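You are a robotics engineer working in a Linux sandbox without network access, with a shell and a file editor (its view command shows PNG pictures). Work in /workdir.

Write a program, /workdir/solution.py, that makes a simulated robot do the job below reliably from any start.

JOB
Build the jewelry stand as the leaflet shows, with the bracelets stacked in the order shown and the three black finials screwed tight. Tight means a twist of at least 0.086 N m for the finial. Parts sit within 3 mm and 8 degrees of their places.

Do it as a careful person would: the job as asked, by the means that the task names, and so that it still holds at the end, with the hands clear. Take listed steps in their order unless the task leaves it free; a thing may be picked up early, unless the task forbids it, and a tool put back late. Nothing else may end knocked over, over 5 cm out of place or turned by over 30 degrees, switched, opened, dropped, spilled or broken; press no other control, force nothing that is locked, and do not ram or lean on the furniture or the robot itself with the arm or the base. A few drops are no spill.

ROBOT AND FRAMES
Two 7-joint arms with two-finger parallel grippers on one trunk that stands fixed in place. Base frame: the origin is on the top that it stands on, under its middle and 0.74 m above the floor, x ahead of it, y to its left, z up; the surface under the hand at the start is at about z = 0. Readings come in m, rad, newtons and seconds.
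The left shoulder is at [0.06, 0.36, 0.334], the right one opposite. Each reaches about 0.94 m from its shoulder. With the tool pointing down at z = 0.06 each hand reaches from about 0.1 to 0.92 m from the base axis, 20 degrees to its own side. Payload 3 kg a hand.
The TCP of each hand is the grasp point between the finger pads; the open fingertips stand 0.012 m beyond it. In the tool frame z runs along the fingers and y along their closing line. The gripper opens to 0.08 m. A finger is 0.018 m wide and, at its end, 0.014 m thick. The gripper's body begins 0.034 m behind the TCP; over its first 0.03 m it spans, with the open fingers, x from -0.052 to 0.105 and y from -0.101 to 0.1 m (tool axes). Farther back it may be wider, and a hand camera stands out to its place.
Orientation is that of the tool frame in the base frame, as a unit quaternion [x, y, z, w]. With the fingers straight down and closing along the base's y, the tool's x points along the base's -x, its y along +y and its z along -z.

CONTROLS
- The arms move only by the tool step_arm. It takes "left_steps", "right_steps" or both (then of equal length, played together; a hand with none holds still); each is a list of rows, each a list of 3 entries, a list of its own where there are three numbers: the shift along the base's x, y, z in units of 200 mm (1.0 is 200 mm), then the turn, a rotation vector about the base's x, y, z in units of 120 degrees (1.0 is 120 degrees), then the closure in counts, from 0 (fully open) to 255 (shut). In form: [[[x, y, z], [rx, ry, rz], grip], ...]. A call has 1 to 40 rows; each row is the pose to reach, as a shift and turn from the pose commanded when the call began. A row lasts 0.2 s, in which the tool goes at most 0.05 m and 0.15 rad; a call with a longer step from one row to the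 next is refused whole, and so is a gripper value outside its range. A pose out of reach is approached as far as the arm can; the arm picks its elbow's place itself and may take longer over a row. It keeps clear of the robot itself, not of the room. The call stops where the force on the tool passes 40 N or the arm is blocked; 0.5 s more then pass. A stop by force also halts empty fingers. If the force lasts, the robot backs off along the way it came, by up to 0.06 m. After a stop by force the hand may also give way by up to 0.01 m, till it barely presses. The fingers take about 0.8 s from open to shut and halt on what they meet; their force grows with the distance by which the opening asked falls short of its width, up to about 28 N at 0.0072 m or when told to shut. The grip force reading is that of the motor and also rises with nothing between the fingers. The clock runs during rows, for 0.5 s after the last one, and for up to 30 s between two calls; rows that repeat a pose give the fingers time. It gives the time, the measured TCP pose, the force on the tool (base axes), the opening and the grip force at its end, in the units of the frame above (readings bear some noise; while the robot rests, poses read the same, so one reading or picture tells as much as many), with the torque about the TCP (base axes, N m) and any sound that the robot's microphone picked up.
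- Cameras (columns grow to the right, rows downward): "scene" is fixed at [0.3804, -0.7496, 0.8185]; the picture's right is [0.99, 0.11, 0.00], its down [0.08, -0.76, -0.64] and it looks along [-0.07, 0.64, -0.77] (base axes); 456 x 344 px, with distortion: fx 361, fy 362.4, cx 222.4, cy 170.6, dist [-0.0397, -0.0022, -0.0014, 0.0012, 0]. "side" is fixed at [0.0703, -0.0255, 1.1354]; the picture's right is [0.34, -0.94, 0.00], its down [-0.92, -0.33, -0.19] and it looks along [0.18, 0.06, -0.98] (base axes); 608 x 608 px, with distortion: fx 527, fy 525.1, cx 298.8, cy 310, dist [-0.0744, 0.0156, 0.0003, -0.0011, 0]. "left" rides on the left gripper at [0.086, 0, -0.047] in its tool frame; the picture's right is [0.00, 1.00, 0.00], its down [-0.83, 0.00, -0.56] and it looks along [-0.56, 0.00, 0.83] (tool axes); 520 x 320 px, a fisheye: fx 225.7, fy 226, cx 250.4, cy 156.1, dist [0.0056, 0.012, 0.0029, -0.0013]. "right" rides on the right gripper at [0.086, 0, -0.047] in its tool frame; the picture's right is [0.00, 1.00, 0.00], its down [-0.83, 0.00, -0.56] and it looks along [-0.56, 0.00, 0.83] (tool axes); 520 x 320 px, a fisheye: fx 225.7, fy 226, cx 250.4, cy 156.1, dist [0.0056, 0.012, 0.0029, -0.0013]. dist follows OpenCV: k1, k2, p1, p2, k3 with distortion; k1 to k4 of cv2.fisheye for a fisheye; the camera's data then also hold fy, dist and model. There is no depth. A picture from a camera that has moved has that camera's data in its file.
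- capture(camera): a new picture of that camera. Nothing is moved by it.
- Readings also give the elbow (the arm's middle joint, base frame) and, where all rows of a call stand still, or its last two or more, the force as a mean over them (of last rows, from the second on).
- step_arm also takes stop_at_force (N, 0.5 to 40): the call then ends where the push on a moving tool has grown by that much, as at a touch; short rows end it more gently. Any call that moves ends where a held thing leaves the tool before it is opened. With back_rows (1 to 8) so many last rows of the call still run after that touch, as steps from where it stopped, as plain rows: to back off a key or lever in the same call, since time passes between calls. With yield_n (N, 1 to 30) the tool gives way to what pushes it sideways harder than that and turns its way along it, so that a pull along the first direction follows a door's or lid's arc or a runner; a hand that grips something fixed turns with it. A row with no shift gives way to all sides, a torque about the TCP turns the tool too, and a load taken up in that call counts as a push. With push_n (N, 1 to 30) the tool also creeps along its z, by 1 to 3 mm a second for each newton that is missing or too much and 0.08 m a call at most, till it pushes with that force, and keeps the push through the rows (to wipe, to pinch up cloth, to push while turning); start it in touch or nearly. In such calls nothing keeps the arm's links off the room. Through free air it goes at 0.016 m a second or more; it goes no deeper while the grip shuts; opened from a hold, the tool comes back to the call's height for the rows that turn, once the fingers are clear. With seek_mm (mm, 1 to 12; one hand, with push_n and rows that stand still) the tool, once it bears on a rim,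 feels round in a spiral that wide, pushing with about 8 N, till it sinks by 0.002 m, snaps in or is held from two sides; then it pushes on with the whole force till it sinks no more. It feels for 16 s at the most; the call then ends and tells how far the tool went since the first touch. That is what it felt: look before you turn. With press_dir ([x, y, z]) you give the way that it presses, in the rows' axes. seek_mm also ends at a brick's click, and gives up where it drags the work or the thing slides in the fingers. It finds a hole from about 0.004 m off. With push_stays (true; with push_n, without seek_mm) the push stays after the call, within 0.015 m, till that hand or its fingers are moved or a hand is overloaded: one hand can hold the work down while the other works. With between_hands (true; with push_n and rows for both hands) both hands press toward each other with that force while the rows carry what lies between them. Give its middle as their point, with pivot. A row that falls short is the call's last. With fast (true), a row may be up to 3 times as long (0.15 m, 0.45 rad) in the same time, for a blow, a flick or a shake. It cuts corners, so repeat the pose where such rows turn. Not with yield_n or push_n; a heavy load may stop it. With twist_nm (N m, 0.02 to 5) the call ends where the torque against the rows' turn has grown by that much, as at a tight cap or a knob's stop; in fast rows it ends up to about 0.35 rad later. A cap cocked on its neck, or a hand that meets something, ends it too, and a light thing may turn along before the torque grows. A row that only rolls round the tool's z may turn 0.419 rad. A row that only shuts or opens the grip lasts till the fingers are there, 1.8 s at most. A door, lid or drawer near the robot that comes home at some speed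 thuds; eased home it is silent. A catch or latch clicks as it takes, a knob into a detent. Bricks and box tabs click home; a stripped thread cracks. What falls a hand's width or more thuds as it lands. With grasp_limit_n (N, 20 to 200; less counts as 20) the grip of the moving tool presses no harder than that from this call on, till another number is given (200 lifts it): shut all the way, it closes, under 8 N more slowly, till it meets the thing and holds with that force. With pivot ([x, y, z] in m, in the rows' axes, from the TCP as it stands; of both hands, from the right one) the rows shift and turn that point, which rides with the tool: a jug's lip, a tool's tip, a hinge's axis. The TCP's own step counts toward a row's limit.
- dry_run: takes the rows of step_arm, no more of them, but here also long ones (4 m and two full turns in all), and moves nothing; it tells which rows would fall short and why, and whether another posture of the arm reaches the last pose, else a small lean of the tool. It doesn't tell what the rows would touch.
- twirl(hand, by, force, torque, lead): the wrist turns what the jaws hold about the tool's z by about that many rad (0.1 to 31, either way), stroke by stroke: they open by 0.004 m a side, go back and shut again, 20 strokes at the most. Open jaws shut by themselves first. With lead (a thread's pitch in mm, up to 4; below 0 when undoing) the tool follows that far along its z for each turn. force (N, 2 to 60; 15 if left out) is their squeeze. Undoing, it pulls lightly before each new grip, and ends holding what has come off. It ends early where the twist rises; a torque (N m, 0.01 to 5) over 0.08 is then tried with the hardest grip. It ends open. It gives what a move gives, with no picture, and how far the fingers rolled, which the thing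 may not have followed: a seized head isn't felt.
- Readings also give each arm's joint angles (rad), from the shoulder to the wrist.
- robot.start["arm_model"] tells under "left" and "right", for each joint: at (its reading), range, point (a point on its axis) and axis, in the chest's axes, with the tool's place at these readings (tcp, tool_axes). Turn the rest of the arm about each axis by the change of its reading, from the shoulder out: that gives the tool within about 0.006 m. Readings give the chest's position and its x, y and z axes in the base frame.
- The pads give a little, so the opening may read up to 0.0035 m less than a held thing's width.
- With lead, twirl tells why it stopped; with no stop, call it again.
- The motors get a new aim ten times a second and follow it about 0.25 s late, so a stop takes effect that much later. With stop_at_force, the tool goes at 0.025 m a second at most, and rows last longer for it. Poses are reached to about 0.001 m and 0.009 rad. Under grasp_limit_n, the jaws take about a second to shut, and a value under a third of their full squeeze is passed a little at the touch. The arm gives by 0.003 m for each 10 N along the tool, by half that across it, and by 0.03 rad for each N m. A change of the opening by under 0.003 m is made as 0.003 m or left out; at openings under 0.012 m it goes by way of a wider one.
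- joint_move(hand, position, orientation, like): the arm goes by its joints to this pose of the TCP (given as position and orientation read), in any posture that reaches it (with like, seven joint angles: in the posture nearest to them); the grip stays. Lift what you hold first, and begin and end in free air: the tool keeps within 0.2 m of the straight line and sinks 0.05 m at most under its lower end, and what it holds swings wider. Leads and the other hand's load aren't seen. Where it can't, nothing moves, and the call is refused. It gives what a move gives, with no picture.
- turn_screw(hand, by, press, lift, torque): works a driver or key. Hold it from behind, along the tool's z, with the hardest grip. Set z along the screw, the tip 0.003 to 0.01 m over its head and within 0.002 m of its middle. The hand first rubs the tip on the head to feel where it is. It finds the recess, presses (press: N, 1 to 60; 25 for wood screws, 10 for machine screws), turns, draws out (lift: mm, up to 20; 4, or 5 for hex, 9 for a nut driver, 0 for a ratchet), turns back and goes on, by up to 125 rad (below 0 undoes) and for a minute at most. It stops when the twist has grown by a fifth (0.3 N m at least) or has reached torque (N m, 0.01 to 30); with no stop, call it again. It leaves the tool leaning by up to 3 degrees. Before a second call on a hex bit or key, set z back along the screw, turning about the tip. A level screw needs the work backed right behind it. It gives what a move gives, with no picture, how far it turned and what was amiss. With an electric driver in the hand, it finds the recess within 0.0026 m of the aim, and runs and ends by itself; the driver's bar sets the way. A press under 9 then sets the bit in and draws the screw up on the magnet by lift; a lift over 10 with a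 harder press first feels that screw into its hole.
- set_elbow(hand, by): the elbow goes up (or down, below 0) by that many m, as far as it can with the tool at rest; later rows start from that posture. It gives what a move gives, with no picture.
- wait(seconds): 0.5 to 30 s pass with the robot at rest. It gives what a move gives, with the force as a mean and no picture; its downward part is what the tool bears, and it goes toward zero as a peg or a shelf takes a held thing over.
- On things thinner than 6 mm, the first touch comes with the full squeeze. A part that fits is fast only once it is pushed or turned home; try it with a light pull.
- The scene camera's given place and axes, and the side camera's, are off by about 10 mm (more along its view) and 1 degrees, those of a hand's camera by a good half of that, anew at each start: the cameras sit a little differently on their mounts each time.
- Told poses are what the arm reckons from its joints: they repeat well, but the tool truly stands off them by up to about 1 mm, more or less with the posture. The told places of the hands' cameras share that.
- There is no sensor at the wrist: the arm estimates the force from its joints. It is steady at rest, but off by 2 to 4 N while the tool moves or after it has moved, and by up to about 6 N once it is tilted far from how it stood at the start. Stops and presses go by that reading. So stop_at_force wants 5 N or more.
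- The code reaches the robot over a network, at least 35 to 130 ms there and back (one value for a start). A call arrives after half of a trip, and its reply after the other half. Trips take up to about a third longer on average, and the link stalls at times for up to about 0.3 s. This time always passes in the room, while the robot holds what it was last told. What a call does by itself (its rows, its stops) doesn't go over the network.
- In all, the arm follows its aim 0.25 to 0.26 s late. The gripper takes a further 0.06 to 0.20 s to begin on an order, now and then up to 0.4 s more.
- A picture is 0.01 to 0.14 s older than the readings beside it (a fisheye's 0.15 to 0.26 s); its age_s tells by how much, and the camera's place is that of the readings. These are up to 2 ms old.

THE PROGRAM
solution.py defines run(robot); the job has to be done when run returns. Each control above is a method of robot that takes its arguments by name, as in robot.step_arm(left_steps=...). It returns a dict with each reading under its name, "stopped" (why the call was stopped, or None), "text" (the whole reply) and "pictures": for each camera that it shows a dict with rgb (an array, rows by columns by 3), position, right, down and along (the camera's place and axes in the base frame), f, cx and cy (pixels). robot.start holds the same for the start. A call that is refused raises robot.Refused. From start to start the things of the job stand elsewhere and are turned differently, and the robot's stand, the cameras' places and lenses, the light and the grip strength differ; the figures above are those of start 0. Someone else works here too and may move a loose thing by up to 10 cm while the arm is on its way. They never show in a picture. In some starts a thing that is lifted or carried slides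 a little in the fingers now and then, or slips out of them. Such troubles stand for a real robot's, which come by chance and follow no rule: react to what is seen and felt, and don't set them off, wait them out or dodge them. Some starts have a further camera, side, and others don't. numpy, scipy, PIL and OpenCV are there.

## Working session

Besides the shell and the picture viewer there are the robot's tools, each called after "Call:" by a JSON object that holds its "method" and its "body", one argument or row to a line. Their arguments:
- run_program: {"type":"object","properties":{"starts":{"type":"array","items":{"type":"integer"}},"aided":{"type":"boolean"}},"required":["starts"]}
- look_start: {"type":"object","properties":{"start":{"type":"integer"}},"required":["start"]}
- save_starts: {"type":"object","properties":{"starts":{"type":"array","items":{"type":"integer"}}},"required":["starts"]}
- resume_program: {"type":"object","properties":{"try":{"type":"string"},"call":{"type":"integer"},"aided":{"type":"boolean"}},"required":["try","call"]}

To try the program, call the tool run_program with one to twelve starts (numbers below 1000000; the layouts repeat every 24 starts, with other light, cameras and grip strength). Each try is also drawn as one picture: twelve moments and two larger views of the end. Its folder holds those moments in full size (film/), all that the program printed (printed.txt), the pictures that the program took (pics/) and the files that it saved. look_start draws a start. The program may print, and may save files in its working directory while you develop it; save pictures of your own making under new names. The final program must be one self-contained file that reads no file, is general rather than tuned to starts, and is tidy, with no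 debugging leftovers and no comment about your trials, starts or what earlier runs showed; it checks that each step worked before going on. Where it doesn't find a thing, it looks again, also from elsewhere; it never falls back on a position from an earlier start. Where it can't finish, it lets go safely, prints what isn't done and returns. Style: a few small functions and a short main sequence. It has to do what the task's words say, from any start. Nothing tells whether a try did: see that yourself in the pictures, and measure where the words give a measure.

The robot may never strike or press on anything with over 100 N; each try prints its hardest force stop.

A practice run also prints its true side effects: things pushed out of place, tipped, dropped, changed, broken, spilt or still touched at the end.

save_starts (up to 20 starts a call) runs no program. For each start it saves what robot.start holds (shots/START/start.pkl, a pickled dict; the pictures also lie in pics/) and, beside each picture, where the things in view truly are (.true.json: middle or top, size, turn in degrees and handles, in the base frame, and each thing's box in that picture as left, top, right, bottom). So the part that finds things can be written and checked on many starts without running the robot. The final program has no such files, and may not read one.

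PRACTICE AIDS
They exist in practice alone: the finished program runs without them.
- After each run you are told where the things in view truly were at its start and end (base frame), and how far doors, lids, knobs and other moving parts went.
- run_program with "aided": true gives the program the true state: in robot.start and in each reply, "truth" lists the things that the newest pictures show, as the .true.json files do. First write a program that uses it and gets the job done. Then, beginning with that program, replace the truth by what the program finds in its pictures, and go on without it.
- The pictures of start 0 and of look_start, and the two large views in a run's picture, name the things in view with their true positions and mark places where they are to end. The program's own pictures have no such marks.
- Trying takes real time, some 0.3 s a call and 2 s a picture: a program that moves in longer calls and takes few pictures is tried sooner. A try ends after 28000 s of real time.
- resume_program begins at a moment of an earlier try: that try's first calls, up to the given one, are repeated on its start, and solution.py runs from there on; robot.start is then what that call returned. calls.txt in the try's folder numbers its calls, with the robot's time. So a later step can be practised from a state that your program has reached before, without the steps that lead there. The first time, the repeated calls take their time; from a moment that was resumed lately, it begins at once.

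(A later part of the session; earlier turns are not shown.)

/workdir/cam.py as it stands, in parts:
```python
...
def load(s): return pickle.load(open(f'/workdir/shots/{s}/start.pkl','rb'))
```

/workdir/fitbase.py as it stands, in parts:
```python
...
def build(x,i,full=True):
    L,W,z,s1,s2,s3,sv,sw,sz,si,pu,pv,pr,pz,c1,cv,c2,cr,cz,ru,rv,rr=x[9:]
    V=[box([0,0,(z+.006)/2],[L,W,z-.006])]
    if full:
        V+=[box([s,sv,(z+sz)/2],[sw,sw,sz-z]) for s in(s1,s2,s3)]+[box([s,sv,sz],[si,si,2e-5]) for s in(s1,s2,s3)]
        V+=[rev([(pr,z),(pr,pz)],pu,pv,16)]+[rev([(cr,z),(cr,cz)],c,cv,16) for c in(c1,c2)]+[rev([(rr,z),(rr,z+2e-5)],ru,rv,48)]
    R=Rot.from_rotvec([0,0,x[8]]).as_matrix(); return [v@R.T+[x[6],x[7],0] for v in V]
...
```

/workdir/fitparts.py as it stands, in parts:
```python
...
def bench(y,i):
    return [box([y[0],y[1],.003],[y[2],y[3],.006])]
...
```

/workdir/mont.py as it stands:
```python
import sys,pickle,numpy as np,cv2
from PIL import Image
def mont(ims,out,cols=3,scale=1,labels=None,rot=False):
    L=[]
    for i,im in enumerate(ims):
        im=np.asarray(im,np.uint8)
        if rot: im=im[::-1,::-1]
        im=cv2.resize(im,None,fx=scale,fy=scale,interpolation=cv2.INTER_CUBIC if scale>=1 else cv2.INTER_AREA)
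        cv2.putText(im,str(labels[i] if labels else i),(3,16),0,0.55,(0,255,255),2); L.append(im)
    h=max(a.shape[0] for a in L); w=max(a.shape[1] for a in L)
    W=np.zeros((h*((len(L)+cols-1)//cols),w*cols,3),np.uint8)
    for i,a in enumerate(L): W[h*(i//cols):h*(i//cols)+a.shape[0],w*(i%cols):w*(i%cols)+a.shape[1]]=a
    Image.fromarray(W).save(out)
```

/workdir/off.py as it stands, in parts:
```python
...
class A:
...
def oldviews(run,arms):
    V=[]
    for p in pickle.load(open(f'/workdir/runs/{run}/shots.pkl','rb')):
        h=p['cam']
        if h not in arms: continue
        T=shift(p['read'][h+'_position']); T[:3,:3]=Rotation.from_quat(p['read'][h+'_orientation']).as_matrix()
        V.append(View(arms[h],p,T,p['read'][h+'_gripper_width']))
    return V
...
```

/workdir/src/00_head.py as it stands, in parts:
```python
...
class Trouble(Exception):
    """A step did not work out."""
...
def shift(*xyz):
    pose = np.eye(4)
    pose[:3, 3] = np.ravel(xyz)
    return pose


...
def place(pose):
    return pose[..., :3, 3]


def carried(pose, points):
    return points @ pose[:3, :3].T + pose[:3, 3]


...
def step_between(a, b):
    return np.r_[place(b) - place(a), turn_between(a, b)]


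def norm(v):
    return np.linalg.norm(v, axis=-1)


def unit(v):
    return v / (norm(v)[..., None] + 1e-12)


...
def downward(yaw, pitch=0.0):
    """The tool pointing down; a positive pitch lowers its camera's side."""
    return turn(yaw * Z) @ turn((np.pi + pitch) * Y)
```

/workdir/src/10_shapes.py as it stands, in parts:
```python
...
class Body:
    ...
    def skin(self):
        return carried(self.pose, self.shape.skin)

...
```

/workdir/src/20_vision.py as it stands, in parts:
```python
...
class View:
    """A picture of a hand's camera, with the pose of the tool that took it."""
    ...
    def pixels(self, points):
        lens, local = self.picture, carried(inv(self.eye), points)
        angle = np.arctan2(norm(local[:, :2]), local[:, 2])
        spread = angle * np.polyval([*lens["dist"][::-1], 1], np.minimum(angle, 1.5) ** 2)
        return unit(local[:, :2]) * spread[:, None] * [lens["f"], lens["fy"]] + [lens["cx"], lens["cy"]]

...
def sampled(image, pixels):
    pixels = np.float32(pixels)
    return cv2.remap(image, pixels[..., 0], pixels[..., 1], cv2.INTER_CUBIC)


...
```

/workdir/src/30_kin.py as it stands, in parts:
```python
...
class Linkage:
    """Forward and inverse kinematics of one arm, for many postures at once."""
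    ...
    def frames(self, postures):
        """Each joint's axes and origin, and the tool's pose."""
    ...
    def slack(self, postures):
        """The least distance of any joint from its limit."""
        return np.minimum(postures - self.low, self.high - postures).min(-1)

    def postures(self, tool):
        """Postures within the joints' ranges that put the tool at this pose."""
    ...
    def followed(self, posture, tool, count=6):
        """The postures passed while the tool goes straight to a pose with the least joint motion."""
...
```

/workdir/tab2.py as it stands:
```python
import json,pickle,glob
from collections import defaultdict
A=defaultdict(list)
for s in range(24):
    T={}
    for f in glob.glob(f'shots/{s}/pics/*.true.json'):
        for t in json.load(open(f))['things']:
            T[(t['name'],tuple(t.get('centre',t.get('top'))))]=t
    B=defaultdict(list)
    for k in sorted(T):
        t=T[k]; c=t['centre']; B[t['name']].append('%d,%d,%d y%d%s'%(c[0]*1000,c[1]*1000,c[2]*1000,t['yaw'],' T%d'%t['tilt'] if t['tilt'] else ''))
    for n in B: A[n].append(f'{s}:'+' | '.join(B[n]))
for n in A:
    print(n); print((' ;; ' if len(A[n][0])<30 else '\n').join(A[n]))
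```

```bash
cd /workdir && python3 tab2.py | cut -c1-420; cat shots/0/pics/*right*.true.json | head -c 1500
```

```text
bracelet column
0:404,-260,42 y-34 ;; 1:460,-202,42 y9 ;; 2:456,-270,42 y-21 ;; 3:394,-161,42 y121 ;; 4:423,-175,42 y-4 ;; 5:467,-212,42 y108 ;; 6:407,-121,42 y178 ;; 7:386,-198,42 y130 ;; 8:402,-10,42 y86 ;; 9:466,-196,42 y-87 ;; 10:414,-319,42 y-96 ;; 11:441,-288,42 y105 ;; 12:469,-248,42 y75 ;; 13:467,-128,42 y-109 ;; 14:400,-145,42 y-62 ;; 15:417,-271,42 y58 ;; 16:459,-179,42 y162 ;; 17:365,-172,42 y36 ;; 18:409,-69,42 y-52 ;; 1
earring cup
0:464,-125,15 y-90 ;; 1:464,-125,15 y-90 ;; 2:464,-125,15 y-90 ;; 3:464,-25,15 y-90 ;; 4:464,-25,15 y-90 ;; 5:464,-125,15 y-90 ;; 6:389,-1,15 y-123 ;; 7:308,-198,15 y0 ;; 8:416,172,15 y169 ;; 9:460,-80,15 y-2 ;; 10:377,-233,15 y18 ;; 11:467,-142,15 y-93 ;; 12:464,-125,15 y-90 ;; 13:464,-25,15 y-90 ;; 14:464,-25,15 y-90 ;; 15:464,-125,15 y-90 ;; 16:468,38,15 y-93 ;; 17:464,-25,15 y-90 ;; 18:464,75,15 y-90 ;; 19:466,-4
finial
0:209,218,16 y-105 T28 | 213,393,12 y94
1:257,198,18 y93 | 332,395,12 y177
2:210,149,16 y-3 T30 | 249,99,18 y96
3:409,437,18 y40 | 461,442,18 y-85
4:249,305,18 y-166 | 405,343,18 y148
5:328,363,12 y-161 | 401,207,18 y66
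6:193,550,12 y11 | 379,472,18 y-80
7:385,354,18 y-159 | 489,239,18 y67
8:260,642,12 y-116 | 440,487,18 y-3
9:226,388,12 y-73 | 295,247,18 y78
10:188,99,18 y150 | 372,255,18 y169
11:364,256,18 y115 | 380,132,18 y151
12:210,99,16 y-46 T30 | 378,389,12 y131
13:317,447,18 y-126 | 398,483,12 y-86
14:226,120,18 y-107 | 339,504,12 y37
15:238,397,12 y34 | 435,365,12 y-5 T90
16:287,448,15 y-148 T24 | 489,318,18 y-78
17:199,333,12 y-15 | 243,81,18 y111
18:210,491,16 y79 T27 | 432,511,18 y-136
19:199,334,12 y-52 | 313,302,18 y174
20:204,461,12 y-52 | 227,604,12 y160
21:205,586,12 y41 | 476,422,18 y-78
22:288,405,12 y-92 | 488,206,18 y-22
23:151,216,12 y-173 | 195,59,18 y82
marble base
0:346,-50,26 y-90 ;; 1:346,-50,26 y-90 ;; 2:346,-50,26 y-90 ;; 3:300,41,26 y-76 ;; 4:346,50,26 y-90 ;; 5:346,-50,26 y-90 ;; 6:252,108,26 y90 ;; 7:346,0,26 y-90 ;; 8:268,204,26 y-102 ;; 9:346,-50,26 y-90 ;; 10:243,-31,26 y0 ;; 11:346,-100,26 y-90 ;; 12:346,-50,26 y-90 ;; 13:346,50,26 y-90 ;; 14:346,50,26 y-90 ;; 15:346,-50,26 y-90 ;; 16:349,40,26 y-90 ;; 17:346,50,26 y-90 ;; 18:346,150,26 y-90 ;; 19:346,0,26 y-90 ;; 2
medium brass post
0:441,260,91 y-90 ;; 1:441,260,91 y-90 ;; 2:441,260,91 y-90 ;; 3:441,360,91 y-90 ;; 4:441,360,91 y-90 ;; 5:441,260,91 y-90 ;; 6:391,410,91 y-90 ;; 7:441,310,91 y-90 ;; 8:391,510,91 y-90 ;; 9:441,260,91 y-90 ;; 10:386,186,91 y-90 ;; 11:441,210,91 y-90 ;; 12:441,260,91 y-90 ;; 13:441,360,91 y-90 ;; 14:441,360,91 y-90 ;; 15:441,260,91 y-90 ;; 16:444,350,91 y-90 ;; 17:441,360,91 y-90 ;; 18:441,460,91 y-90 ;; 19:441,310,9
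necklace bar
0:197,-13,13 y62 T7 | 306,360,10 y42 T90 | 384,299,15 y-84
1:187,342,9 y81 T90 | 198,7,12 y-108 T9 | 466,353,15 y-100 T6
2:239,368,10 y45 T90 | 356,190,23 y-90 | 469,310,15 y167
3:199,263,9 y-86 | 328,486,13 y-64 T4 | 339,294,23 y134
4:316,480,12 y145 T5 | 328,354,20 y-59 T6 | 480,357,15 y101
5:196,114,12 y-73 T9 | 226,231,19 y-160 T22 | 245,322,15 y-125
6:297,362,21 y31 T11 | 301,551,9 y-178 | 461,463,9 y-98
7:228,-11,15 y-102 | 328,421,9 y173 T90 | 483,384,15 y-35
8:155,490,14 y25 T5 | 267,571,15 y174 | 445,573,15 y-92
9:222,163,15 y-46 | 226,45,15 y79 | 480,327,15 y39
10:234,320,12 y67 T4 | 304,274,15 y87 | 347,138,15 y-84
11:226,208,17 y-40 T9 | 237,30,15 y105 | 334,153,23 y-90
12:207,-14,13 y-98 T17 | 354,224,23 y-55 | 469,347,15 y-64
13:235,316,19 y-58 T36 | 306,290,23 y-90 | 379,317,22 y130 T10
14:216,283,17 y62 T15 | 306,290,23 y-90 | 502,395,14 y65 T10
15:217,222,18 y-150 T26 | 235,7,15 y85 | 326,190,23 y-120
16:201,380,10 y-16 T90 | 206,39,9 y-89 | 464,429,15 y-122
17:229,235,15 y-2 | 258,470,13 y156 T7 | 380,361,20 y-116 T5
18:221,318,15 y87 | 314,406,15 y-169 | 337,559,14 y87 T5
19:230,212,15 y-135 | 280,434,9 y179 | 356,240,23 y-90
20:306,390,23 y-90 | 309,549,15 y-9 | 493,528,15 y37
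21:217,455,15 y-111 | 329,435,22 y-145 T11 | 342,554,14 y11 T21
22:223,301,15 y-142 | 321,213,23 y103 | 427,346,15 y99
23:151,145,14 y-173 T5 | 252,262,15 y178 | 269,388,15 y89
resin bracelet
0:198,-276,12 y176 T6 | 218,-394,14 y129 | 479,-406,14 y-68
1:211,-428,12 y-135 T7 | 237,-282,14 y-153 | 357,-411,14 y-35
2:275,-397,14 y-32 | 286,-265,14 y-90 | 457,-392,14 y-136
3:182,-235,11 y-59 T5 | 286,-165,14 y-90 | 337,-376,12 y-96 T5
4:202,-307,12 y-153 T7 | 233,-191,14 y156 | 408,-314,14 y140
5:224,-259,14 y-53 | 225,-391,14 y-36 | 354,-347,14 y-90
6:110,-215,8 y-92 | 236,-230,14 y-90 | 332,-221,14 y-173
7:127,-211,8 y59 | 242,-347,14 y60 | 430,-361,14 y-128
8:81,-159,8 y117 | 205,-12,14 y-171 | 283,-119,14 y-21
9:199,-402,12 y161 T6 | 264,-269,14 y33 | 401,-343,14 y-54
10:229,-454,14 y-90 | 230,-339,14 y-90 | 368,-511,14 y-136
11:257,-322,14 y44 | 286,-430,14 y-90 | 460,-401,14 y151
12:189,-339,12 y79 T5 | 283,-478,11 y77 T5 | 286,-265,14 y-90
13:126,-152,8 y-31 | 250,-304,14 y-105 | 455,-346,14 y-79
14:172,-223,8 y98 | 286,-165,14 y-90 | 481,-257,14 y-108
15:219,-409,14 y121 | 236,-273,14 y10 | 343,-362,14 y89
16:126,-156,8 y80 | 202,-324,12 y-155 T6 | 440,-309,14 y-71
17:217,-176,14 y71 | 286,-280,14 y-90 | 481,-310,14 y81
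18:144,-138,8 y38 | 286,-180,14 y-90 | 455,-208,14 y-161
19:120,-217,8 y-65 | 191,-349,12 y74 T6 | 486,-298,14 y-5
20:269,-170,14 y-117 | 286,-65,14 y-90 | 438,-161,14 y-157
21:131,-110,8 y-9 | 197,-225,12 y41 T6 | 406,-188,14 y-21
22:234,-399,14 y-119 | 266,-264,14 y-150 | 403,-400,14 y79
23:206,-319,14 y-180 | 236,-215,14 y-90 | 428,-312,14 y178
ring cone
0:399,160,35 y-177 | 447,-54,35 y84
1:374,-254,35 y10 | 479,69,35 y-19
2:401,150,35 y-129 | 485,88,35 y102
3:460,64,35 y-112 | 473,143,35 y-136
4:466,195,35 y0 | 479,260,35 y-148
5:308,-224,35 y98 | 454,-40,35 y-145
6:302,-110,35 y166 | 430,252,35 y11
7:402,187,35 y14 | 451,31,35 y-55
8:396,246,35 y-72 | 416,354,35 y109
9:399,144,35 y165 | 452,51,35 y140
10:393,-133,35 y78 | 432,-50,35 y-176
11:462,-215,35 y113 | 467,39,35 y-55
12:359,122,35 y151 | 466,50,35 y-90
13:458,41,35 y127 | 480,170,35 y-17
14:466,150,35 y-90 | 471,69,35 y-91
15:447,5,35 y-108 | 455,57,35 y100
16:370,-126,35 y-96 | 464,155,35 y48
17:466,54,35 y-142 | 476,113,35 y-104
18:399,342,35 y18 | 485,18,35 y-173
19:455,93,35 y158 | 466,30,35 y-90
20:398,319,35 y-168 | 402,371,35 y-61
21:364,-64,35 y-83 | 473,225,35 y-176
22:478,-49,35 y23 | 481,-185,35 y140
23:416,30,35 y-90 | 423,74,35 y-97
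short brass post
0:441,150,71 y-90 ;; 1:441,150,71 y-90 ;; 2:441,150,71 y-90 ;; 3:441,250,71 y-90 ;; 4:441,250,71 y-90 ;; 5:441,150,71 y-90 ;; 6:391,300,71 y-90 ;; 7:441,200,71 y-90 ;; 8:391,400,71 y-90 ;; 9:441,150,71 y-90 ;; 10:386,76,71 y-90 ;; 11:441,100,71 y-90 ;; 12:441,150,71 y-90 ;; 13:441,250,71 y-90 ;; 14:441,250,71 y-90 ;; 15:441,150,71 y-90 ;; 16:444,240,71 y-90 ;; 17:441,250,71 y-90 ;; 18:441,350,71 y-90 ;; 19:441,200,71
tall brass post
0:441,205,111 y-90 ;; 1:441,205,111 y-90 ;; 2:441,205,111 y-90 ;; 3:441,305,111 y-90 ;; 4:441,305,111 y-90 ;; 5:441,205,111 y-90 ;; 6:391,355,111 y-90 ;; 7:441,255,111 y-90 ;; 8:391,455,111 y-90 ;; 9:441,205,111 y-90 ;; 10:386,131,111 y-90 ;; 11:441,155,111 y-90 ;; 12:441,205,111 y-90 ;; 13:441,305,111 y-90 ;; 14:441,305,111 y-90 ;; 15:441,205,111 y-90 ;; 16:444,295,111 y-90 ;; 17:441,305,111 y-90 ;; 18:441,405,111 y
{"time_s": 0.0, "things": [{"name": "marble base", "centre": [0.346, -0.05, 0.026], "size": [0.276, 0.14, 0.04], "yaw": -90.0, "tilt": 0, "foot_top_z": [0.006, 0.046], "box": [213, -107, 469, 5]}, {"name": "bracelet column", "centre": [0.404, -0.26, 0.042], "size": [0.054, 0.054, 0.072], "yaw": -34.0, "tilt": 0, "foot_top_z": [0.006, 0.078], "box": [99, -97, 199, -13]}, {"name": "resin bracelet", "centre": [0.218, -0.394, 0.014], "size": [0.077, 0.077, 0.016], "yaw": 129.0, "tilt": 0, "foot_top_z": [0.006, 0.022]}, {"name": "resin bracelet", "centre": [0.198, -0.276, 0.012], "size": [0.077, 0.077, 0.016], "yaw": 176.0, "tilt": 6, "foot_top_z": [0.0, 0.025]}, {"name": "resin bracelet", "centre": [0.479, -0.406, 0.014], "size": [0.077, 0.077, 0.016], "yaw": -68.0, "tilt": 0, "foot_top_z": [0.006, 0.022], "box": [42, -11, 109, 64]}, {"name": "ring cone", "centre": [0.399, 0.16, 0.035], "size": [0.028, 0.028, 0.058],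 "yaw": -177.0, "tilt": 0, "foot_top_z": [0.006, 0.064], "box": [443, -36, 489, 13]}, {"name": "ring cone", "centre": [0.447, -0.054, 0.035], "size": [0.028, 0.028, 0.058], "yaw": 84.0, "tilt": 0, "foot_top_z": [0.006, 0.064], "box": [320, -35, 363, -3]}, {"name": "earring cup", "centre": [0.464, -0.125, 0.015], "size": [0.054, 0.054, 0.018], "yaw": -90.0, "tilt": 0, "foot_top_z": [0.006, 0.024], "box": [254, -36, 307, 12]}, {"name": "tall brass post", "centre": [0.441, 0.205, 0.111], "size": [0.012, 0.012, 0.209], "yaw": -90.0, "tilt": 0, "foot_top_z": [0.006, 0.215]
```

View /workdir/start0/pics/000_side.png

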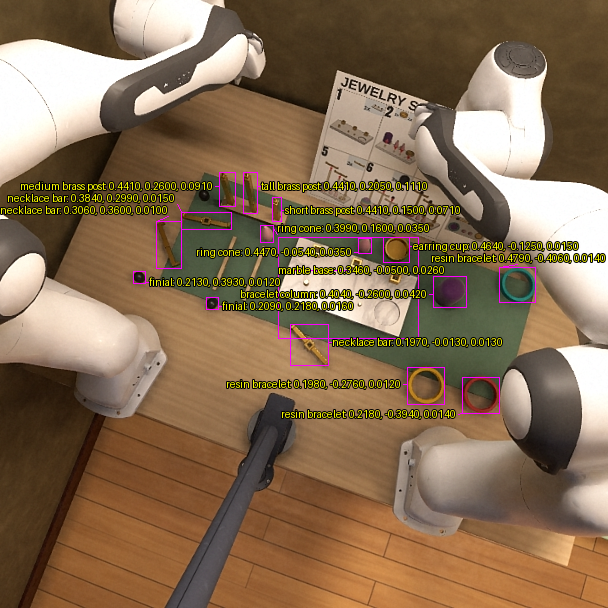

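```bash
cd /workdir && python3 -c "
from off import *
arms={h:A(h) for h in('left','right')}
V=oldviews('005_start25',arms)
mont([V[i].picture['rgb'] for i in (0,3,1,2)],'v/a.png',2,1.2,rot=True)
S=pickle.load(open('shots/0/start.pkl','rb'))
print(S['arm_model'])
print([k for k in S])
for s in range(24):
    S=pickle.load(open(f'shots/{s}/start.pkl','rb'))
    print(s,S['left_position'],S['right_position'],S['chest position'],S['arm_model']['left']['point'][0])
"
```

```text
{'left': {'at': [0.0829, -0.15673, 0.03089, 2.23489, 0.00506, 1.06395, 0.111], 'range': [[-2.86234, 2.86234], [-1.72788, 1.72788], [-2.86234, 2.86234], [0.10472, 3.03687], [-2.86234, 2.86234], [-0.57596, 3.12414], [-3.64774, 2.07694]], 'point': [[0.06, 0.36, 0.0], [0.06, 0.36, 0.0], [0.0108, 0.3641, 0.3122], [0.0918, 0.3548, 0.325], [0.4651, 0.3128, 0.2106], [0.4651, 0.3128, 0.2106], [0.5526, 0.3031, 0.1035]], 'axis': [[0.0, 0.0, -1.0], [0.0828, 0.9966, 0.0], [0.1556, -0.0129, -0.9877], [0.1132, 0.9936, 0.0048], [-0.8687, 0.0966, 0.4859], [0.1108, 0.9938, 0.0004], [0.0004, -0.0005, 1.0]], 'slides': [False, False, False, False, False, False, False], 'tcp': [0.5525, 0.3032, 0.0035], 'tool_axes': [[-1.0, 0.0, 0.0004], [0.0, 1.0, 0.0005], [-0.0004, 0.0005, -1.0]]}, 'right': {'at': [0.28047, 0.11205, 0.09303, 2.11377, -0.01274, 0.91595, 0.38188], 'range': [[-2.86234, 2.86234], [-1.72788, 1.72788], [-2.86234, 2.86234], [0.10472, 3.03687], [-2.86234, 2.86234], [-0.57596, 3.12414], [-3.64774, 2.07694]], 'point': [[0.06, -0.36, 0.0], [0.06, -0.36, 0.0], [0.094, -0.3502, 0.3141], [0.1703, -0.3202, 0.3049], [0.5001, -0.1893, 0.1366], [0.5001, -0.1893, 0.1366], [0.5818, -0.1565, 0.0296]], 'axis': [[0.0, 0.0, 1.0], [-0.2769, 0.9609, 0.0], [0.1074, 0.031, 0.9937], [-0.3644, 0.9312, 0.0104], [0.7365, 0.295, -0.6087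], [-0.3717, 0.9284, 0.0003], [0.0002, 0.0004, -1.0]], 'slides': [False, False, False, False, False, False, False], 'tcp': [0.5818, -0.1565, -0.0704], 'tool_axes': [[-1.0, 0.001, -0.0002], [0.001, 1.0, 0.0004], [0.0002, 0.0004, -1.0]]}}
['stopped', 'text', 'time_s', 'left_position', 'left_orientation', 'left_ft_force', 'left_wrist_torque', 'left_gripper_width', 'left_grip_force', 'left_joint angles', 'left_elbow', 'right_position', 'right_orientation', 'right_ft_force', 'right_wrist_torque', 'right_gripper_width', 'right_grip_force', 'right_joint angles', 'right_elbow', 'chest position', 'chest axes', 'pictures', 'arm_model']
0 [0.5524, 0.3032, 0.3375] [0.5819, -0.1564, 0.2636] [-0.0, -0.0, 0.3341] [0.06, 0.36, 0.0]
1 [0.4609, 0.227, 0.3031] [0.5283, -0.2167, 0.2754] [-0.0001, 0.0, 0.3339] [0.06, 0.36, 0.0]
2 [0.5688, 0.3893, 0.2751] [0.5248, -0.194, 0.2724] [0.0001, -0.0, 0.334] [0.06, 0.36, 0.0]
3 [0.4487, 0.499, 0.3545] [0.5853, 0.0167, 0.3069] [-0.0, -0.0001, 0.3339] [0.06, 0.36, 0.0]
4 [0.4236, 0.5565, 0.2528] [0.48, 0.0698, 0.2687] [-0.0, 0.0, 0.3341] [0.06, 0.36, 0.0]
5 [0.5669, 0.2877, 0.3403] [0.5431, -0.2797, 0.2542] [0.0001, -0.0001, 0.3342] [0.06, 0.36, 0.0]
6 [0.4774, 0.5089, 0.2854] [0.5397, 0.0775, 0.3026] [0.0002, -0.0, 0.334] [0.06, 0.36, 0.0]
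7 [0.5108, 0.4696, 0.3288] [0.4844, -0.0295, 0.2674] [-0.0, -0.0001, 0.334] [0.06, 0.36, 0.0]
8 [0.4455, 0.5027, 0.3371] [0.5508, 0.0999, 0.3255] [-0.0, -0.0, 0.3339] [0.06, 0.36, 0.0]
9 [0.4613, 0.2858, 0.3286] [0.6691, -0.1947, 0.3355] [0.0, 0.0, 0.3339] [0.06, 0.36, 0.0]
10 [0.5938, 0.2029, 0.2876] [0.572, -0.315, 0.3368] [-0.0, 0.0001, 0.3339] [0.06, 0.36, 0.0]
11 [0.5551, 0.1646, 0.2843] [0.4681, -0.3738, 0.3124] [-0.0001, 0.0, 0.3341] [0.06, 0.36, 0.0]
12 [0.5744, 0.3171, 0.2475] [0.5445, -0.1044, 0.3478] [-0.0001, -0.0002, 0.3339] [0.06, 0.36, 0.0]
13 [0.4717, 0.4541, 0.2986] [0.485, 0.0126, 0.2945] [0.0001, 0.0001, 0.3338] [0.06, 0.36, 0.0]
14 [0.4592, 0.4049, 0.3132] [0.5895, -0.0539, 0.2491] [0.0001, -0.0002, 0.334] [0.06, 0.36, 0.0]
15 [0.5366, 0.3546, 0.3482] [0.6269, -0.1011, 0.2739] [0.0001, 0.0001, 0.334] [0.06, 0.36, 0.0]
16 [0.5302, 0.3757, 0.3418] [0.5685, -0.129, 0.3508] [0.0001, -0.0001, 0.334] [0.06, 0.36, 0.0]
17 [0.5309, 0.3719, 0.3406] [0.5901, -0.0437, 0.3082] [-0.0001, -0.0001, 0.3339] [0.06, 0.36, 0.0]
18 [0.3486, 0.5408, 0.2866] [0.5519, 0.0945, 0.3357] [0.0001, 0.0001, 0.3339] [0.06, 0.36, 0.0]
19 [0.5559, 0.3591, 0.2939] [0.5273, -0.0513, 0.2477] [0.0001, 0.0001, 0.3339] [0.06, 0.36, 0.0]
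20 [0.4126, 0.524, 0.3171] [0.4825, 0.0511, 0.257] [0.0001, -0.0001, 0.334] [0.06, 0.36, 0.0]
21 [0.4591, 0.49, 0.3396] [0.6065, 0.0063, 0.3547] [0.0001, 0.0002, 0.334] [0.06, 0.36, 0.0]
22 [0.5109, 0.2643, 0.2825] [0.5445, -0.1313, 0.2725] [0.0, 0.0001, 0.334] [0.06, 0.36, 0.0]
23 [0.5023, 0.4136, 0.3308] [0.5579, -0.0451, 0.3478] [-0.0001, -0.0001, 0.334] [0.06, 0.36, 0.0]
```

View /workdir/v/a.png

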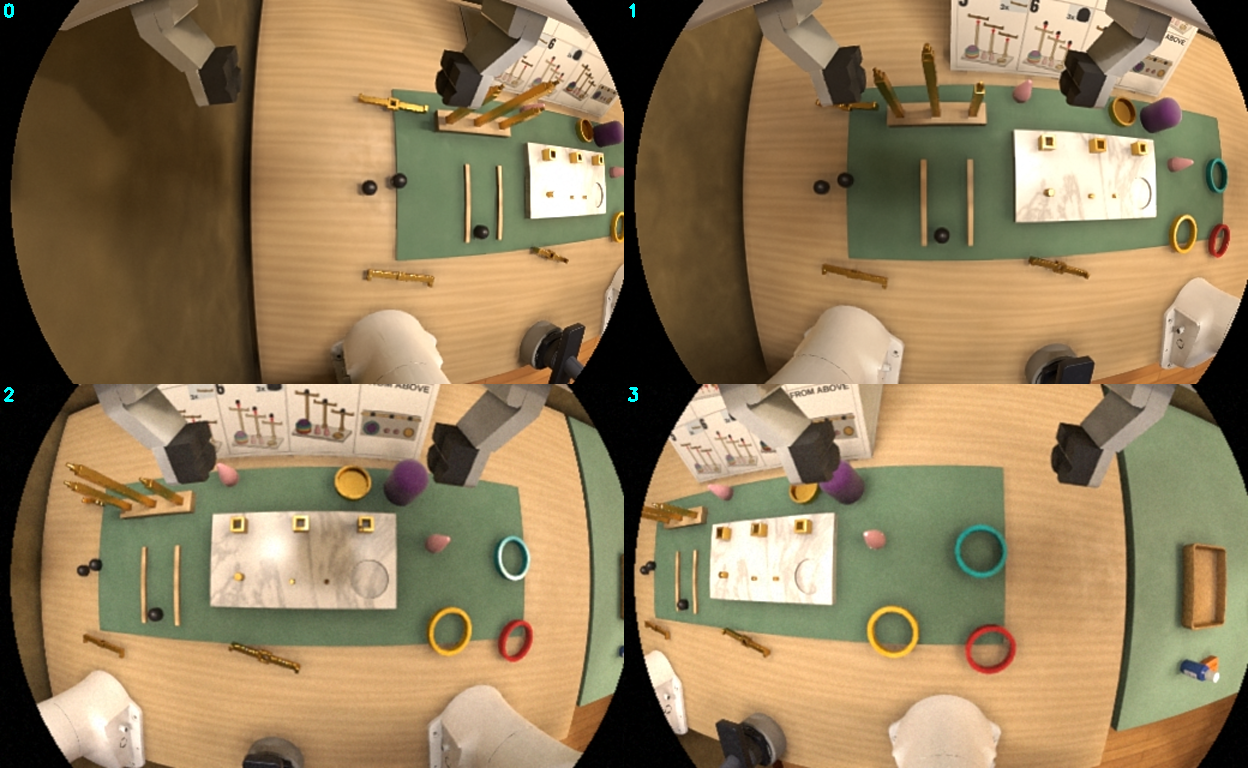

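```bash
cd /workdir && ls -la --time-style=full-iso runs/005_*/printed.txt | cut -c30- ; cat runs/005_start24/calls.txt | cut -c1-200; cat > build.sh <<'E'
#!/bin/bash
# build.sh [extra.py]: concatenate modules (and a dev file) into solution.py
cd /workdir; cat src/[0-9]*.py $@ > solution.py; python3 -m py_compile solution.py && wc -l solution.py
E
chmod +x build.sh
cat > e1.py <<'E'
import time
def run(robot):
    np.set_printoptions(precision=2,suppress=True,linewidth=170)
    h='left'; L=Linkage(robot.start['arm_model'][h],robot.start['chest position']); last=robot.start
    for p,yaw,pitch,q5 in [((.4,.3,.35),0,0,0),((.3,.25,.15),-150,-20,0),((.35,.1,.3),60,0,0),((.35,.1,.3),60,0,.6),((.3,.36,.15),0,0,1.2),((.25,.36,.1),-180,0,1.5),((.22,.36,.1),-180,0,2.5),((.4,.3,.35),0,0,0),((.3,.3,.05),0,0,0),((.3,-.05,.08),0,0,0)]:
        T=shift(*p)@downward(yaw*DEG,pitch*DEG); Q=L.postures(T); Q=Q[L.slack(Q)>.08]
        if not len(Q): print('none',p); continue
        q=Q[np.argmin(abs(abs(Q[:,4])-q5)+.3*abs(Q[:,2]))]; t=time.time()
        try: r=robot.joint_move(hand=h,position=list(p),orientation=Rotation.from_matrix(T[:3,:3]).as_quat().tolist(),like=q.tolist())
        except robot.Refused as e: print('refused',p,q,e); continue
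        print(p,'like',q,'got',np.array(r[h+'_joint angles'])-q,'err',(np.array(r[h+'_position'])-p)*1000,'dt %.1f real %.1f'%(r['time_s']-last['time_s'],time.time()-t),r['stopped'],r['text'][:r['text'].find('time_s')][:200]); last=r
    print(' '*3000)
E
./build.sh e1.py
```

```text
 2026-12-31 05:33:21.511394194 +0000 runs/005_start24/printed.txt
 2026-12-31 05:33:31.366611533 +0000 runs/005_start25/printed.txt
 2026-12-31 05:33:31.476578602 +0000 runs/005_start27/printed.txt
 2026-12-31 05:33:20.716824056 +0000 runs/005_start30/printed.txt
 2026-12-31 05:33:21.103102292 +0000 runs/005_start32/printed.txt
 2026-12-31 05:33:23.601209389 +0000 runs/005_start34/printed.txt
1 1.0 s step_arm
2 2.0 s step_arm
3 3.8 s step_arm
4 3.9 s capture
5 5.6 s step_arm
6 5.7 s capture
7 7.7 s step_arm
8 7.8 s capture
9 9.8 s step_arm
10 9.9 s capture
477 solution.py
```

Call:
{"method": "run_program", "body": {
  "starts": [0],
  "aided": true
}}

```text
start 0: the program ran to its end; ended at 21 s after 9 calls; force stops 0; side effects: none; picture: runs/006_start0/film.png
truly, at the start (base frame, m): marble base middle [0.346, -0.05, 0.026], turned -90.0 degrees; bracelet column middle [0.404, -0.26, 0.042], turned -34.0 degrees; resin bracelet middle [0.218, -0.394, 0.014], turned 129.0 degrees; resin bracelet middle [0.198, -0.276, 0.012], turned 176.0 degrees; resin bracelet middle [0.479, -0.406, 0.014], turned -68.0 degrees; ring cone middle [0.399, 0.16, 0.035], turned -177.0 degrees; ring cone middle [0.447, -0.054, 0.035], turned 84.0 degrees; earring cup middle [0.464, -0.125, 0.015], turned -90.0 degrees; tall brass post middle [0.441, 0.205, 0.111], turned -90.0 degrees; necklace bar middle [0.306, 0.36, 0.01], turned 42.0 degrees; medium brass post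 middle [0.441, 0.26, 0.091], turned -90.0 degrees; necklace bar middle [0.384, 0.299, 0.015], turned -84.0 degrees; short brass post middle [0.441, 0.15, 0.071], turned -90.0 degrees; necklace bar middle [0.197, -0.013, 0.013], turned 62.0 degrees; finial middle [0.213, 0.393, 0.012], turned 94.0 degrees; finial middle [0.209, 0.218, 0.016], turned -105.0 degrees
truly, at the end (base frame, m): marble base middle [0.346, -0.05, 0.026], turned -90.0 degrees; bracelet column middle [0.404, -0.26, 0.042], turned -34.0 degrees; resin bracelet middle [0.218, -0.394, 0.014], turned 129.0 degrees; resin bracelet middle [0.198, -0.276, 0.012], turned 176.0 degrees; resin bracelet middle [0.479, -0.406, 0.014], turned -68.0 degrees; ring cone middle [0.399, 0.16, 0.035], turned -177.0 degrees; ring cone middle [0.447, -0.054, 0.035], turned 84.0 degrees; earring cup middle [0.464, -0.125, 0.015], turned -90.0 degrees; tall brass post middle [0.441, 0.205, 0.111], turned -90.0 degrees; necklace bar middle [0.306, 0.36, 0.01], turned 42.0 degrees; medium brass post middle [0.441, 0.26, 0.091], turned -90.0 degrees; necklace bar middle [0.384, 0.299, 0.015], turned -84.0 degrees; short brass post middle [0.441, 0.15, 0.071], turned -90.0 degrees; necklace bar middle [0.197, -0.013, 0.013], turned 62.0 degrees; finial middle [0.213, 0.393, 0.012], turned 94.0 degrees; finial middle [0.209, 0.218, 0.016], turned -105.0 degrees
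```

```bash
cd /workdir && head -20 runs/006_start0/printed.txt | cut -c1-400 | grep -v '^ *$'; cat runs/006_start0/calls.txt; ls runs/006_start0
```

```text
(0.4, 0.3, 0.35) like [ 0.16 -0.66  0.01  2.64  0.01  1.16  0.17] got [-0.01 -0.    0.01  0.    0.   -0.   -0.  ] err [-0.1  0.4 -0.4] dt 1.6 real 0.7 None 
(0.3, 0.25, 0.15) like [-0.23 -0.43  0.62  2.95  0.65  0.92 -2.8 ] got [ 0.05  0.01 -0.06  0.   -0.03 -0.01  0.02] err [ 0.1 -0.2  0. ] dt 4.8 real 2.0 None 
(0.35, 0.1, 0.3) like [ 0.7  -0.45  0.03  2.62  0.01  0.97  1.77] got [-0.03 -0.    0.02 -0.    0.02  0.   -0.02] err [-0.4 -0.1  0.2] dt 6.9 real 3.1 None 
(0.35, 0.1, 0.3) like [-0.19 -0.69  0.86  2.58  0.57  1.12  1.32] got [ 0.02  0.01 -0.02  0.   -0.02 -0.01  0.01] err [0.1 0.  0.1] dt 2.2 real 1.1 None 
none (0.3, 0.36, 0.15)
refused (0.25, 0.36, 0.1) [ 1.65 -0.33 -1.35  2.96  2.22 -0.41  1.19] it found no way there; nothing moved
refused (0.22, 0.36, 0.1) [ 1.18 -0.14 -0.98  2.96  2.71 -0.29  0.61] it found no way there; nothing moved
(0.4, 0.3, 0.35) like [ 0.16 -0.66  0.01  2.64  0.01  1.16  0.17] got [-0.    0.    0.   -0.    0.01  0.   -0.01] err [ 0.5  0.1 -0.4] dt 2.6 real 1.0 None 
refused (0.3, 0.3, 0.05) [ 1.17  0.51 -1.17  2.86 -1.7  -0.47  1.77] it found no way there; nothing moved
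(0.3, -0.05, 0.08) like [ 1.01  0.29  0.03  2.48 -0.02  0.38  1.06] got [-0.01 -0.    0.01 -0.   -0.02  0.01  0.02] err [ 0.3 -0.3  0. ] dt 2.5 real 1.0 None 
1 1.6 s joint_move
2 6.4 s joint_move
3 13.3 s joint_move
4 15.5 s joint_move
5 18.1 s joint_move
6 20.6 s joint_move
calls.txt
film
film.png
pics
printed.txt
solution.py
```

```bash
cd /workdir
python3 -c "
from off import *
L=[]
for s in (24,27,30,32,34,25):
    arms={h:A(h) for h in('left','right')}
    V=oldviews(f'005_start{s}',arms); T=V[0].picture['reply']['truth']
    my=[t['centre'][1]-.255 for t in T if t['name'].startswith('tall')][0]
    row=[]
    for v in (V[0],V[3]):
        g=np.mgrid[0:.6:.003,.3:1.:.003].transpose(1,2,0); P=np.c_[g.reshape(-1,2),np.zeros(g.size//2)]
        im=sampled(np.uint8(v.picture['rgb']),v.pixels(P).reshape(g.shape)); im[:,int((my+.65-.3)/.003)]=(255,0,0); im[:,100]=(0,0,255); row.append(im)
    L.append(np.concatenate(row,1)); print(s,my,place(V[0].tool)*1000)
mont(L,'v/a.png',2,1,rot=True)
"
```

```text
24 -0.05000000000000002 [360.2 459.9 330.5]
27 0.04999999999999999 [360.  460.2 330.9]
30 0.09999999999999998 [359.8 460.  330.5]
32 0.2 [360.2 460.6 329.3]
34 -0.124 [361.3 450.9 330.7]
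25 -0.05000000000000002 [359.6 460.3 330.1]
```

View /workdir/v/a.png

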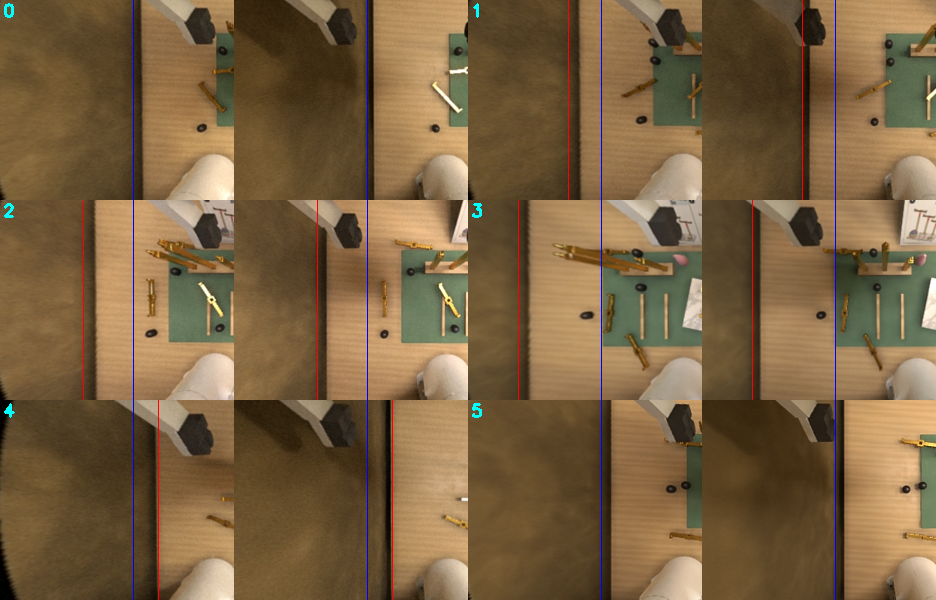

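```bash
cd /workdir && cat > src/40_arm.py <<'E'
# ------------------------------------------------------------------ one arm

WIDE = 0.08
# The hand as boxes in the tool's frame (mm): low and high x, y and z.
HAND_BOXES = [(-25, 25, -105, 105, -45, -33), (-35, 35, -107, 107, -104, -42), (-59, -30, -20, 20, -87, -41),
              (30, 90, -22, 22, -104, -56), (-68, 68, -68, 68, -165, -115)]
FINGER_BOXES = [(-9, 9, 0, 14, -8, 12), (-10.5, 10.5, 0, 21, -20, -5), (-11, 11, 0, 27, -36, -18)]
CAMERA_BOX = (-15, 36, -28, 28, -42, 2)
# The links as balls: the joint that they ride on, their middle and their radius (mm).
LINK_BALLS = [(1, 0, 60, 0, 75), (1, 0, -60, 0, 75), (1, 0, 0, 110, 75), (1, 0, 0, 210, 70),
              (3, 0, 50, 0, 72), (3, 0, -50, 0, 72), (3, -82, 0, 100, 70), (3, -82, 0, 190, 75), (3, -82, 0, 280, 90),
              (4, 0, 55, 0, 62), (4, 0, -55, 0, 62), (6, 0, 0, -35, 58), (6, 0, 0, 40, 55)]
HAND_BALLS = [(6, 0, y, 140, 55) for y in (-70, 0, 70)] + [(6, 90, 0, 140, 45), (6, 0, 0, 190, 60)]


class Arm:
    """The controls and readings of one arm, and what it holds."""

    def __init__(self, robot, name):
        self.robot, self.name = robot, name
        self.linkage = Linkage(robot.start["arm_model"][name], robot.start["chest position"])
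        self.closure, self.load, self.hold = 0, None, None
        self.read(robot.start)
        eye = np.eye(4)
        eye[:3] = np.transpose([robot.start["pictures"][name][key] for key in ("right", "down", "along", "position")])
        self.mount = inv(self.tool) @ eye

    def read(self, reply):
        self.tool = shift(reply[f"{self.name}_position"])
        self.tool[:3, :3] = Rotation.from_quat(reply[f"{self.name}_orientation"]).as_matrix()
        self.joints = np.array(reply[f"{self.name}_joint angles"])
        self.force = np.array(reply[f"{self.name}_ft_force"])
        self.opening = reply[f"{self.name}_gripper_width"]
        if self.load:
            self.load.pose = self.tool @ self.hold

    def call(self, control, **arguments):
        try:
            reply = getattr(self.robot, control)(**arguments)
        except self.robot.Refused as refusal:
            raise Trouble(f"{control} was refused: {refusal}")
        self.read(reply)
        return reply

    def steps(self, steps, **options):
        rows = [[(step[:3] / 0.2).tolist(), (step[3:] / (120 * DEG)).tolist(), self.closure] for step in steps]
        return self.call("step_arm", **{f"{self.name}_steps": rows}, **options)

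    def slide(self, tool, pace=0.02, **options):
        """Go straight to a pose, by so many metres a row."""
        step = step_between(self.tool, tool)
        count = min(40, int(max(norm(step[:3]) / pace, norm(step[3:]) / 0.12)) + 1)
        return self.steps([step * (i + 1) / count for i in range(count)], **options)

    def swing(self, posture):
        tool = self.linkage.frames(posture)[2][0]
        reply = self.call("joint_move", hand=self.name, position=place(tool).tolist(),
                          orientation=Rotation.from_matrix(tool[:3, :3]).as_quat().tolist(), like=posture.tolist())
        if norm(place(tool) - place(self.tool)) > 5 * MM:
            raise Trouble(f"the {self.name} arm stopped on its way: {reply['stopped']}")

    def grip(self, opening):
        self.closure = int(np.clip(255 * (1 - opening / WIDE), 0, 255))
        self.steps([np.zeros(6)])

    def look(self):
        self.call("wait", seconds=0.5)
        return View(self, self.robot.capture(camera=self.name)["pictures"][self.name], self.tool, self.opening)

    def boxes(self, opening):
        """The hand's boxes as low and high corners."""
        hand, finger, camera = (np.reshape(b, (-1, 3, 2)).transpose(0, 2, 1) * MM
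                                for b in (HAND_BOXES, FINGER_BOXES, CAMERA_BOX))
        finger = finger + opening / 2 * Y
        return np.sort(np.r_[hand, finger, finger * [1, -1, 1], camera + place(self.mount)], axis=1)

    def balls(self, postures, table):
        """The middles of the balls in each posture, and their radii."""
        axes, origins, _ = self.linkage.frames(postures)
        middles = [origins[joint] + axes[joint] @ np.multiply(middle, MM) for joint, *middle, _ in table]
        return np.stack(middles, axis=1), np.array(table)[:, 4] * MM


E
cat > src/50_room.py <<'E'
# ------------------------------------------------------------------ keeping clear

FAR = 0.03
CORNERS = np.array(list(product((0, 1), repeat=3)))


class Room:
    """The free space round one arm, and the ways through it."""

    def __init__(self, bench, arm, without=None):
        self.bench, self.arm = bench, arm
        self.points = np.concatenate([b.skin for b in bench.bodies() if b not in (arm.load, without)])
        self.tree = cKDTree(self.points)
        other = bench.other(arm)
        (self.middles,), self.radii = other.balls(other.joints, LINK_BALLS + HAND_BALLS)

    def hand_gap(self, tool, opening):
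        boxes, back = self.arm.boxes(opening), inv(tool)
        corners = carried(tool, boxes[:, CORNERS, range(3)].reshape(-1, 3))
        gap = min(FAR, (corners[:, 2] - self.bench.ground(corners)).min())
        if gap > 0:
            points = carried(back, self.points)
            points = points[((points > boxes.min((0, 1)) - gap) & (points < boxes.max((0, 1)) + gap)).all(1)]
            points, radii = np.r_[points, carried(back, self.middles)], np.r_[np.zeros(len(points)), self.radii]
            gap = min(gap, *((norm(points - points.clip(low, high)) - radii).min() for low, high in boxes))
        return gap

    def body_gap(self, body):
        return min(FAR, self.tree.query(body.skin, distance_upper_bound=FAR)[0].min())

    def link_gaps(self, postures):
        middles, radii = self.arm.balls(postures, LINK_BALLS + HAND_BALLS)
        links, hand = slice(4, len(LINK_BALLS)), slice(len(LINK_BALLS), None)
        to_things = self.tree.query(middles[:, links], distance_upper_bound=0.1 + FAR)[0] - radii[links]
        to_other = norm(middles[:, :, None] - self.middles) - self.radii - radii[:, None]
        to_itself = norm(middles[:, hand, None] - middles[:, None, :4]) - radii[:4] - radii[hand, None] + 0.02
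        return np.min([to_things.min(1), to_other.min((1, 2)), to_itself.min((1, 2))], axis=0).clip(max=FAR)

    def gap(self, posture):
        """The least distance of the arm and its load from anything."""
        arm, tool = self.arm, self.arm.linkage.frames(posture)[2][0]
        gap = min(self.hand_gap(tool, arm.opening), self.link_gaps(posture)[0])
        if arm.load:
            load = Body(arm.load.shape, tool @ arm.hold)
            gap = min(gap, self.body_gap(load), load.skin[:, 2].min() - MAT_TOP * MM)
        return gap

    def posture_for(self, tool, onward=None):
        """(strain, posture) for a pose from which the tool can go straight on to another, or None."""
        linkage = self.arm.linkage
        postures = linkage.postures(tool)
        postures = postures[(linkage.slack(postures) > 0.04) & (abs(postures[:, [2, 4]]) < 1.4).all(1)]
        if len(postures):
            gaps = self.link_gaps(postures)
            strain = 0.5 * (postures[:, [2, 4]] ** 2).sum(1) + 0.06 / linkage.slack(postures) + 1 - gaps / FAR
            for i in [i for i in np.argsort(strain) if gaps[i] > 10 * MM][:6:2]:
                passed = postures[[i]] if onward is None else linkage.followed(postures[i], onward, 3)
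                if linkage.slack(passed).min() > 0.03 and self.link_gaps(passed).min() > 5 * MM:
                    return strain[i], postures[i]
        return None

    def passable(self, start, end, margin):
        """Whether the joints can turn evenly from one posture to another."""
        coarse = self.arm.linkage.frames(np.linspace(start, end, 9))[2]
        ends = place(coarse[[0, -1]])
        if (place(coarse)[:, 2].min() < ends[:, 2].min() - 0.03
                or norm(place(coarse) - np.linspace(*ends, 9)).max() > 0.16):
            return False
        length = norm(np.diff(place(coarse), axis=0)).sum() + 0.12 * abs(np.diff(coarse[:, :3, :3], axis=0)).max(
            (1, 2)).sum()
        share = 0
        while share < 1:
            gap = self.gap(start + share * (end - start))
            if gap < min(15 * MM, margin + 0.1 * length * min(share, 1 - share)):
                return False
            share += max(0.8 * gap, 4 * MM) / (length + 1e-6)
        return True

    def lifts(self, posture):
        """A posture, and those that hold the tool higher and farther out."""
        linkage = self.arm.linkage
        tool = linkage.frames(posture)[2][0]
        out = unit((place(tool) - linkage.shoulder) * [1, 1, 0])
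        raised = [linkage.followed(posture, shift(up * Z + by * out) @ tool)[-1]
                  for up, by in product((0.06, 0.15, 0.25, 0.36), (0, 0.08, -0.12))]
        return [posture] + [q for q in raised if linkage.slack(q) > 0.03 and self.gap(q) > 15 * MM]

    def routes(self, goal):
        """Chains of postures from the present one to the goal, short ones first."""
        start = self.arm.joints
        yield [start, goal]
        routes = [[start, a, b, goal] for a, b in product(self.lifts(start), self.lifts(goal))]
        routes.sort(key=lambda route: sum(np.sign(s) * 0.3 + s for s in norm(np.diff(route, axis=0))))
        for start, a, b, goal in routes:
            yield [start, a, b, goal]
            yield [start, a, (a + b) / 2, b, goal]

    def travel(self, goal):
        """Swing the arm to a posture on a way that is clear."""
        margin, known = 0.7 * min(self.gap(self.arm.joints), self.gap(goal)) - MM, {}

        def clear(a, b):
            key = a.tobytes() + b.tobytes()
            if key not in known:
                known[key] = a is b or self.passable(a, b, margin)
            return known[key]

        for route in self.routes(goal):
            if all(clear(a, b) for a, b in zip(route, route[1:])):
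                for a, b in zip(route, route[1:]):
                    if a is not b:
                        self.arm.swing(b)
                return
        raise Trouble(f"the {self.arm.name} arm has no clear way")


E
python3 - <<'E'
import re
s=open('/workdir/off.py').read()
print(s[:100])
E
python3 -c "
import pickle
S=pickle.load(open('/workdir/shots/0/start.pkl','rb'));print({k:(v if k!='rgb' else v.shape) for k,v in S['pictures']['left'].items()})"; grep -n "size" -m3 /workdir/tab2.py; cat /workdir/tab2.py
```

```text
import glob,pickle,time,sys
exec(''.join(open(f).read() for f in sorted(glob.glob('/workdir/src/[0-8
{'position': array([0.4667, 0.303 , 0.385 ]), 'right': array([1.0e-04, 1.0e+00, 1.1e-03]), 'down': array([ 8.273e-01, -7.000e-04,  5.617e-01]), 'along': array([ 5.617e-01,  8.000e-04, -8.274e-01]), 'f': 225.7, 'cx': 250.4, 'cy': 156.1, 'fy': 226.0, 'dist': array([ 0.0056,  0.012 ,  0.0029, -0.0013]), 'model': 'fisheye', 'age_s': 0.241, 'rgb': (320, 520, 3)}
import json,pickle,glob
from collections import defaultdict
A=defaultdict(list)
for s in range(24):
    T={}
    for f in glob.glob(f'shots/{s}/pics/*.true.json'):
        for t in json.load(open(f))['things']:
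            T[(t['name'],tuple(t.get('centre',t.get('top'))))]=t
    B=defaultdict(list)
    for k in sorted(T):
        t=T[k]; c=t['centre']; B[t['name']].append('%d,%d,%d y%d%s'%(c[0]*1000,c[1]*1000,c[2]*1000,t['yaw'],' T%d'%t['tilt'] if t['tilt'] else ''))
    for n in B: A[n].append(f'{s}:'+' | '.join(B[n]))
for n in A:
    print(n); print((' ;; ' if len(A[n][0])<30 else '\n').join(A[n]))
```

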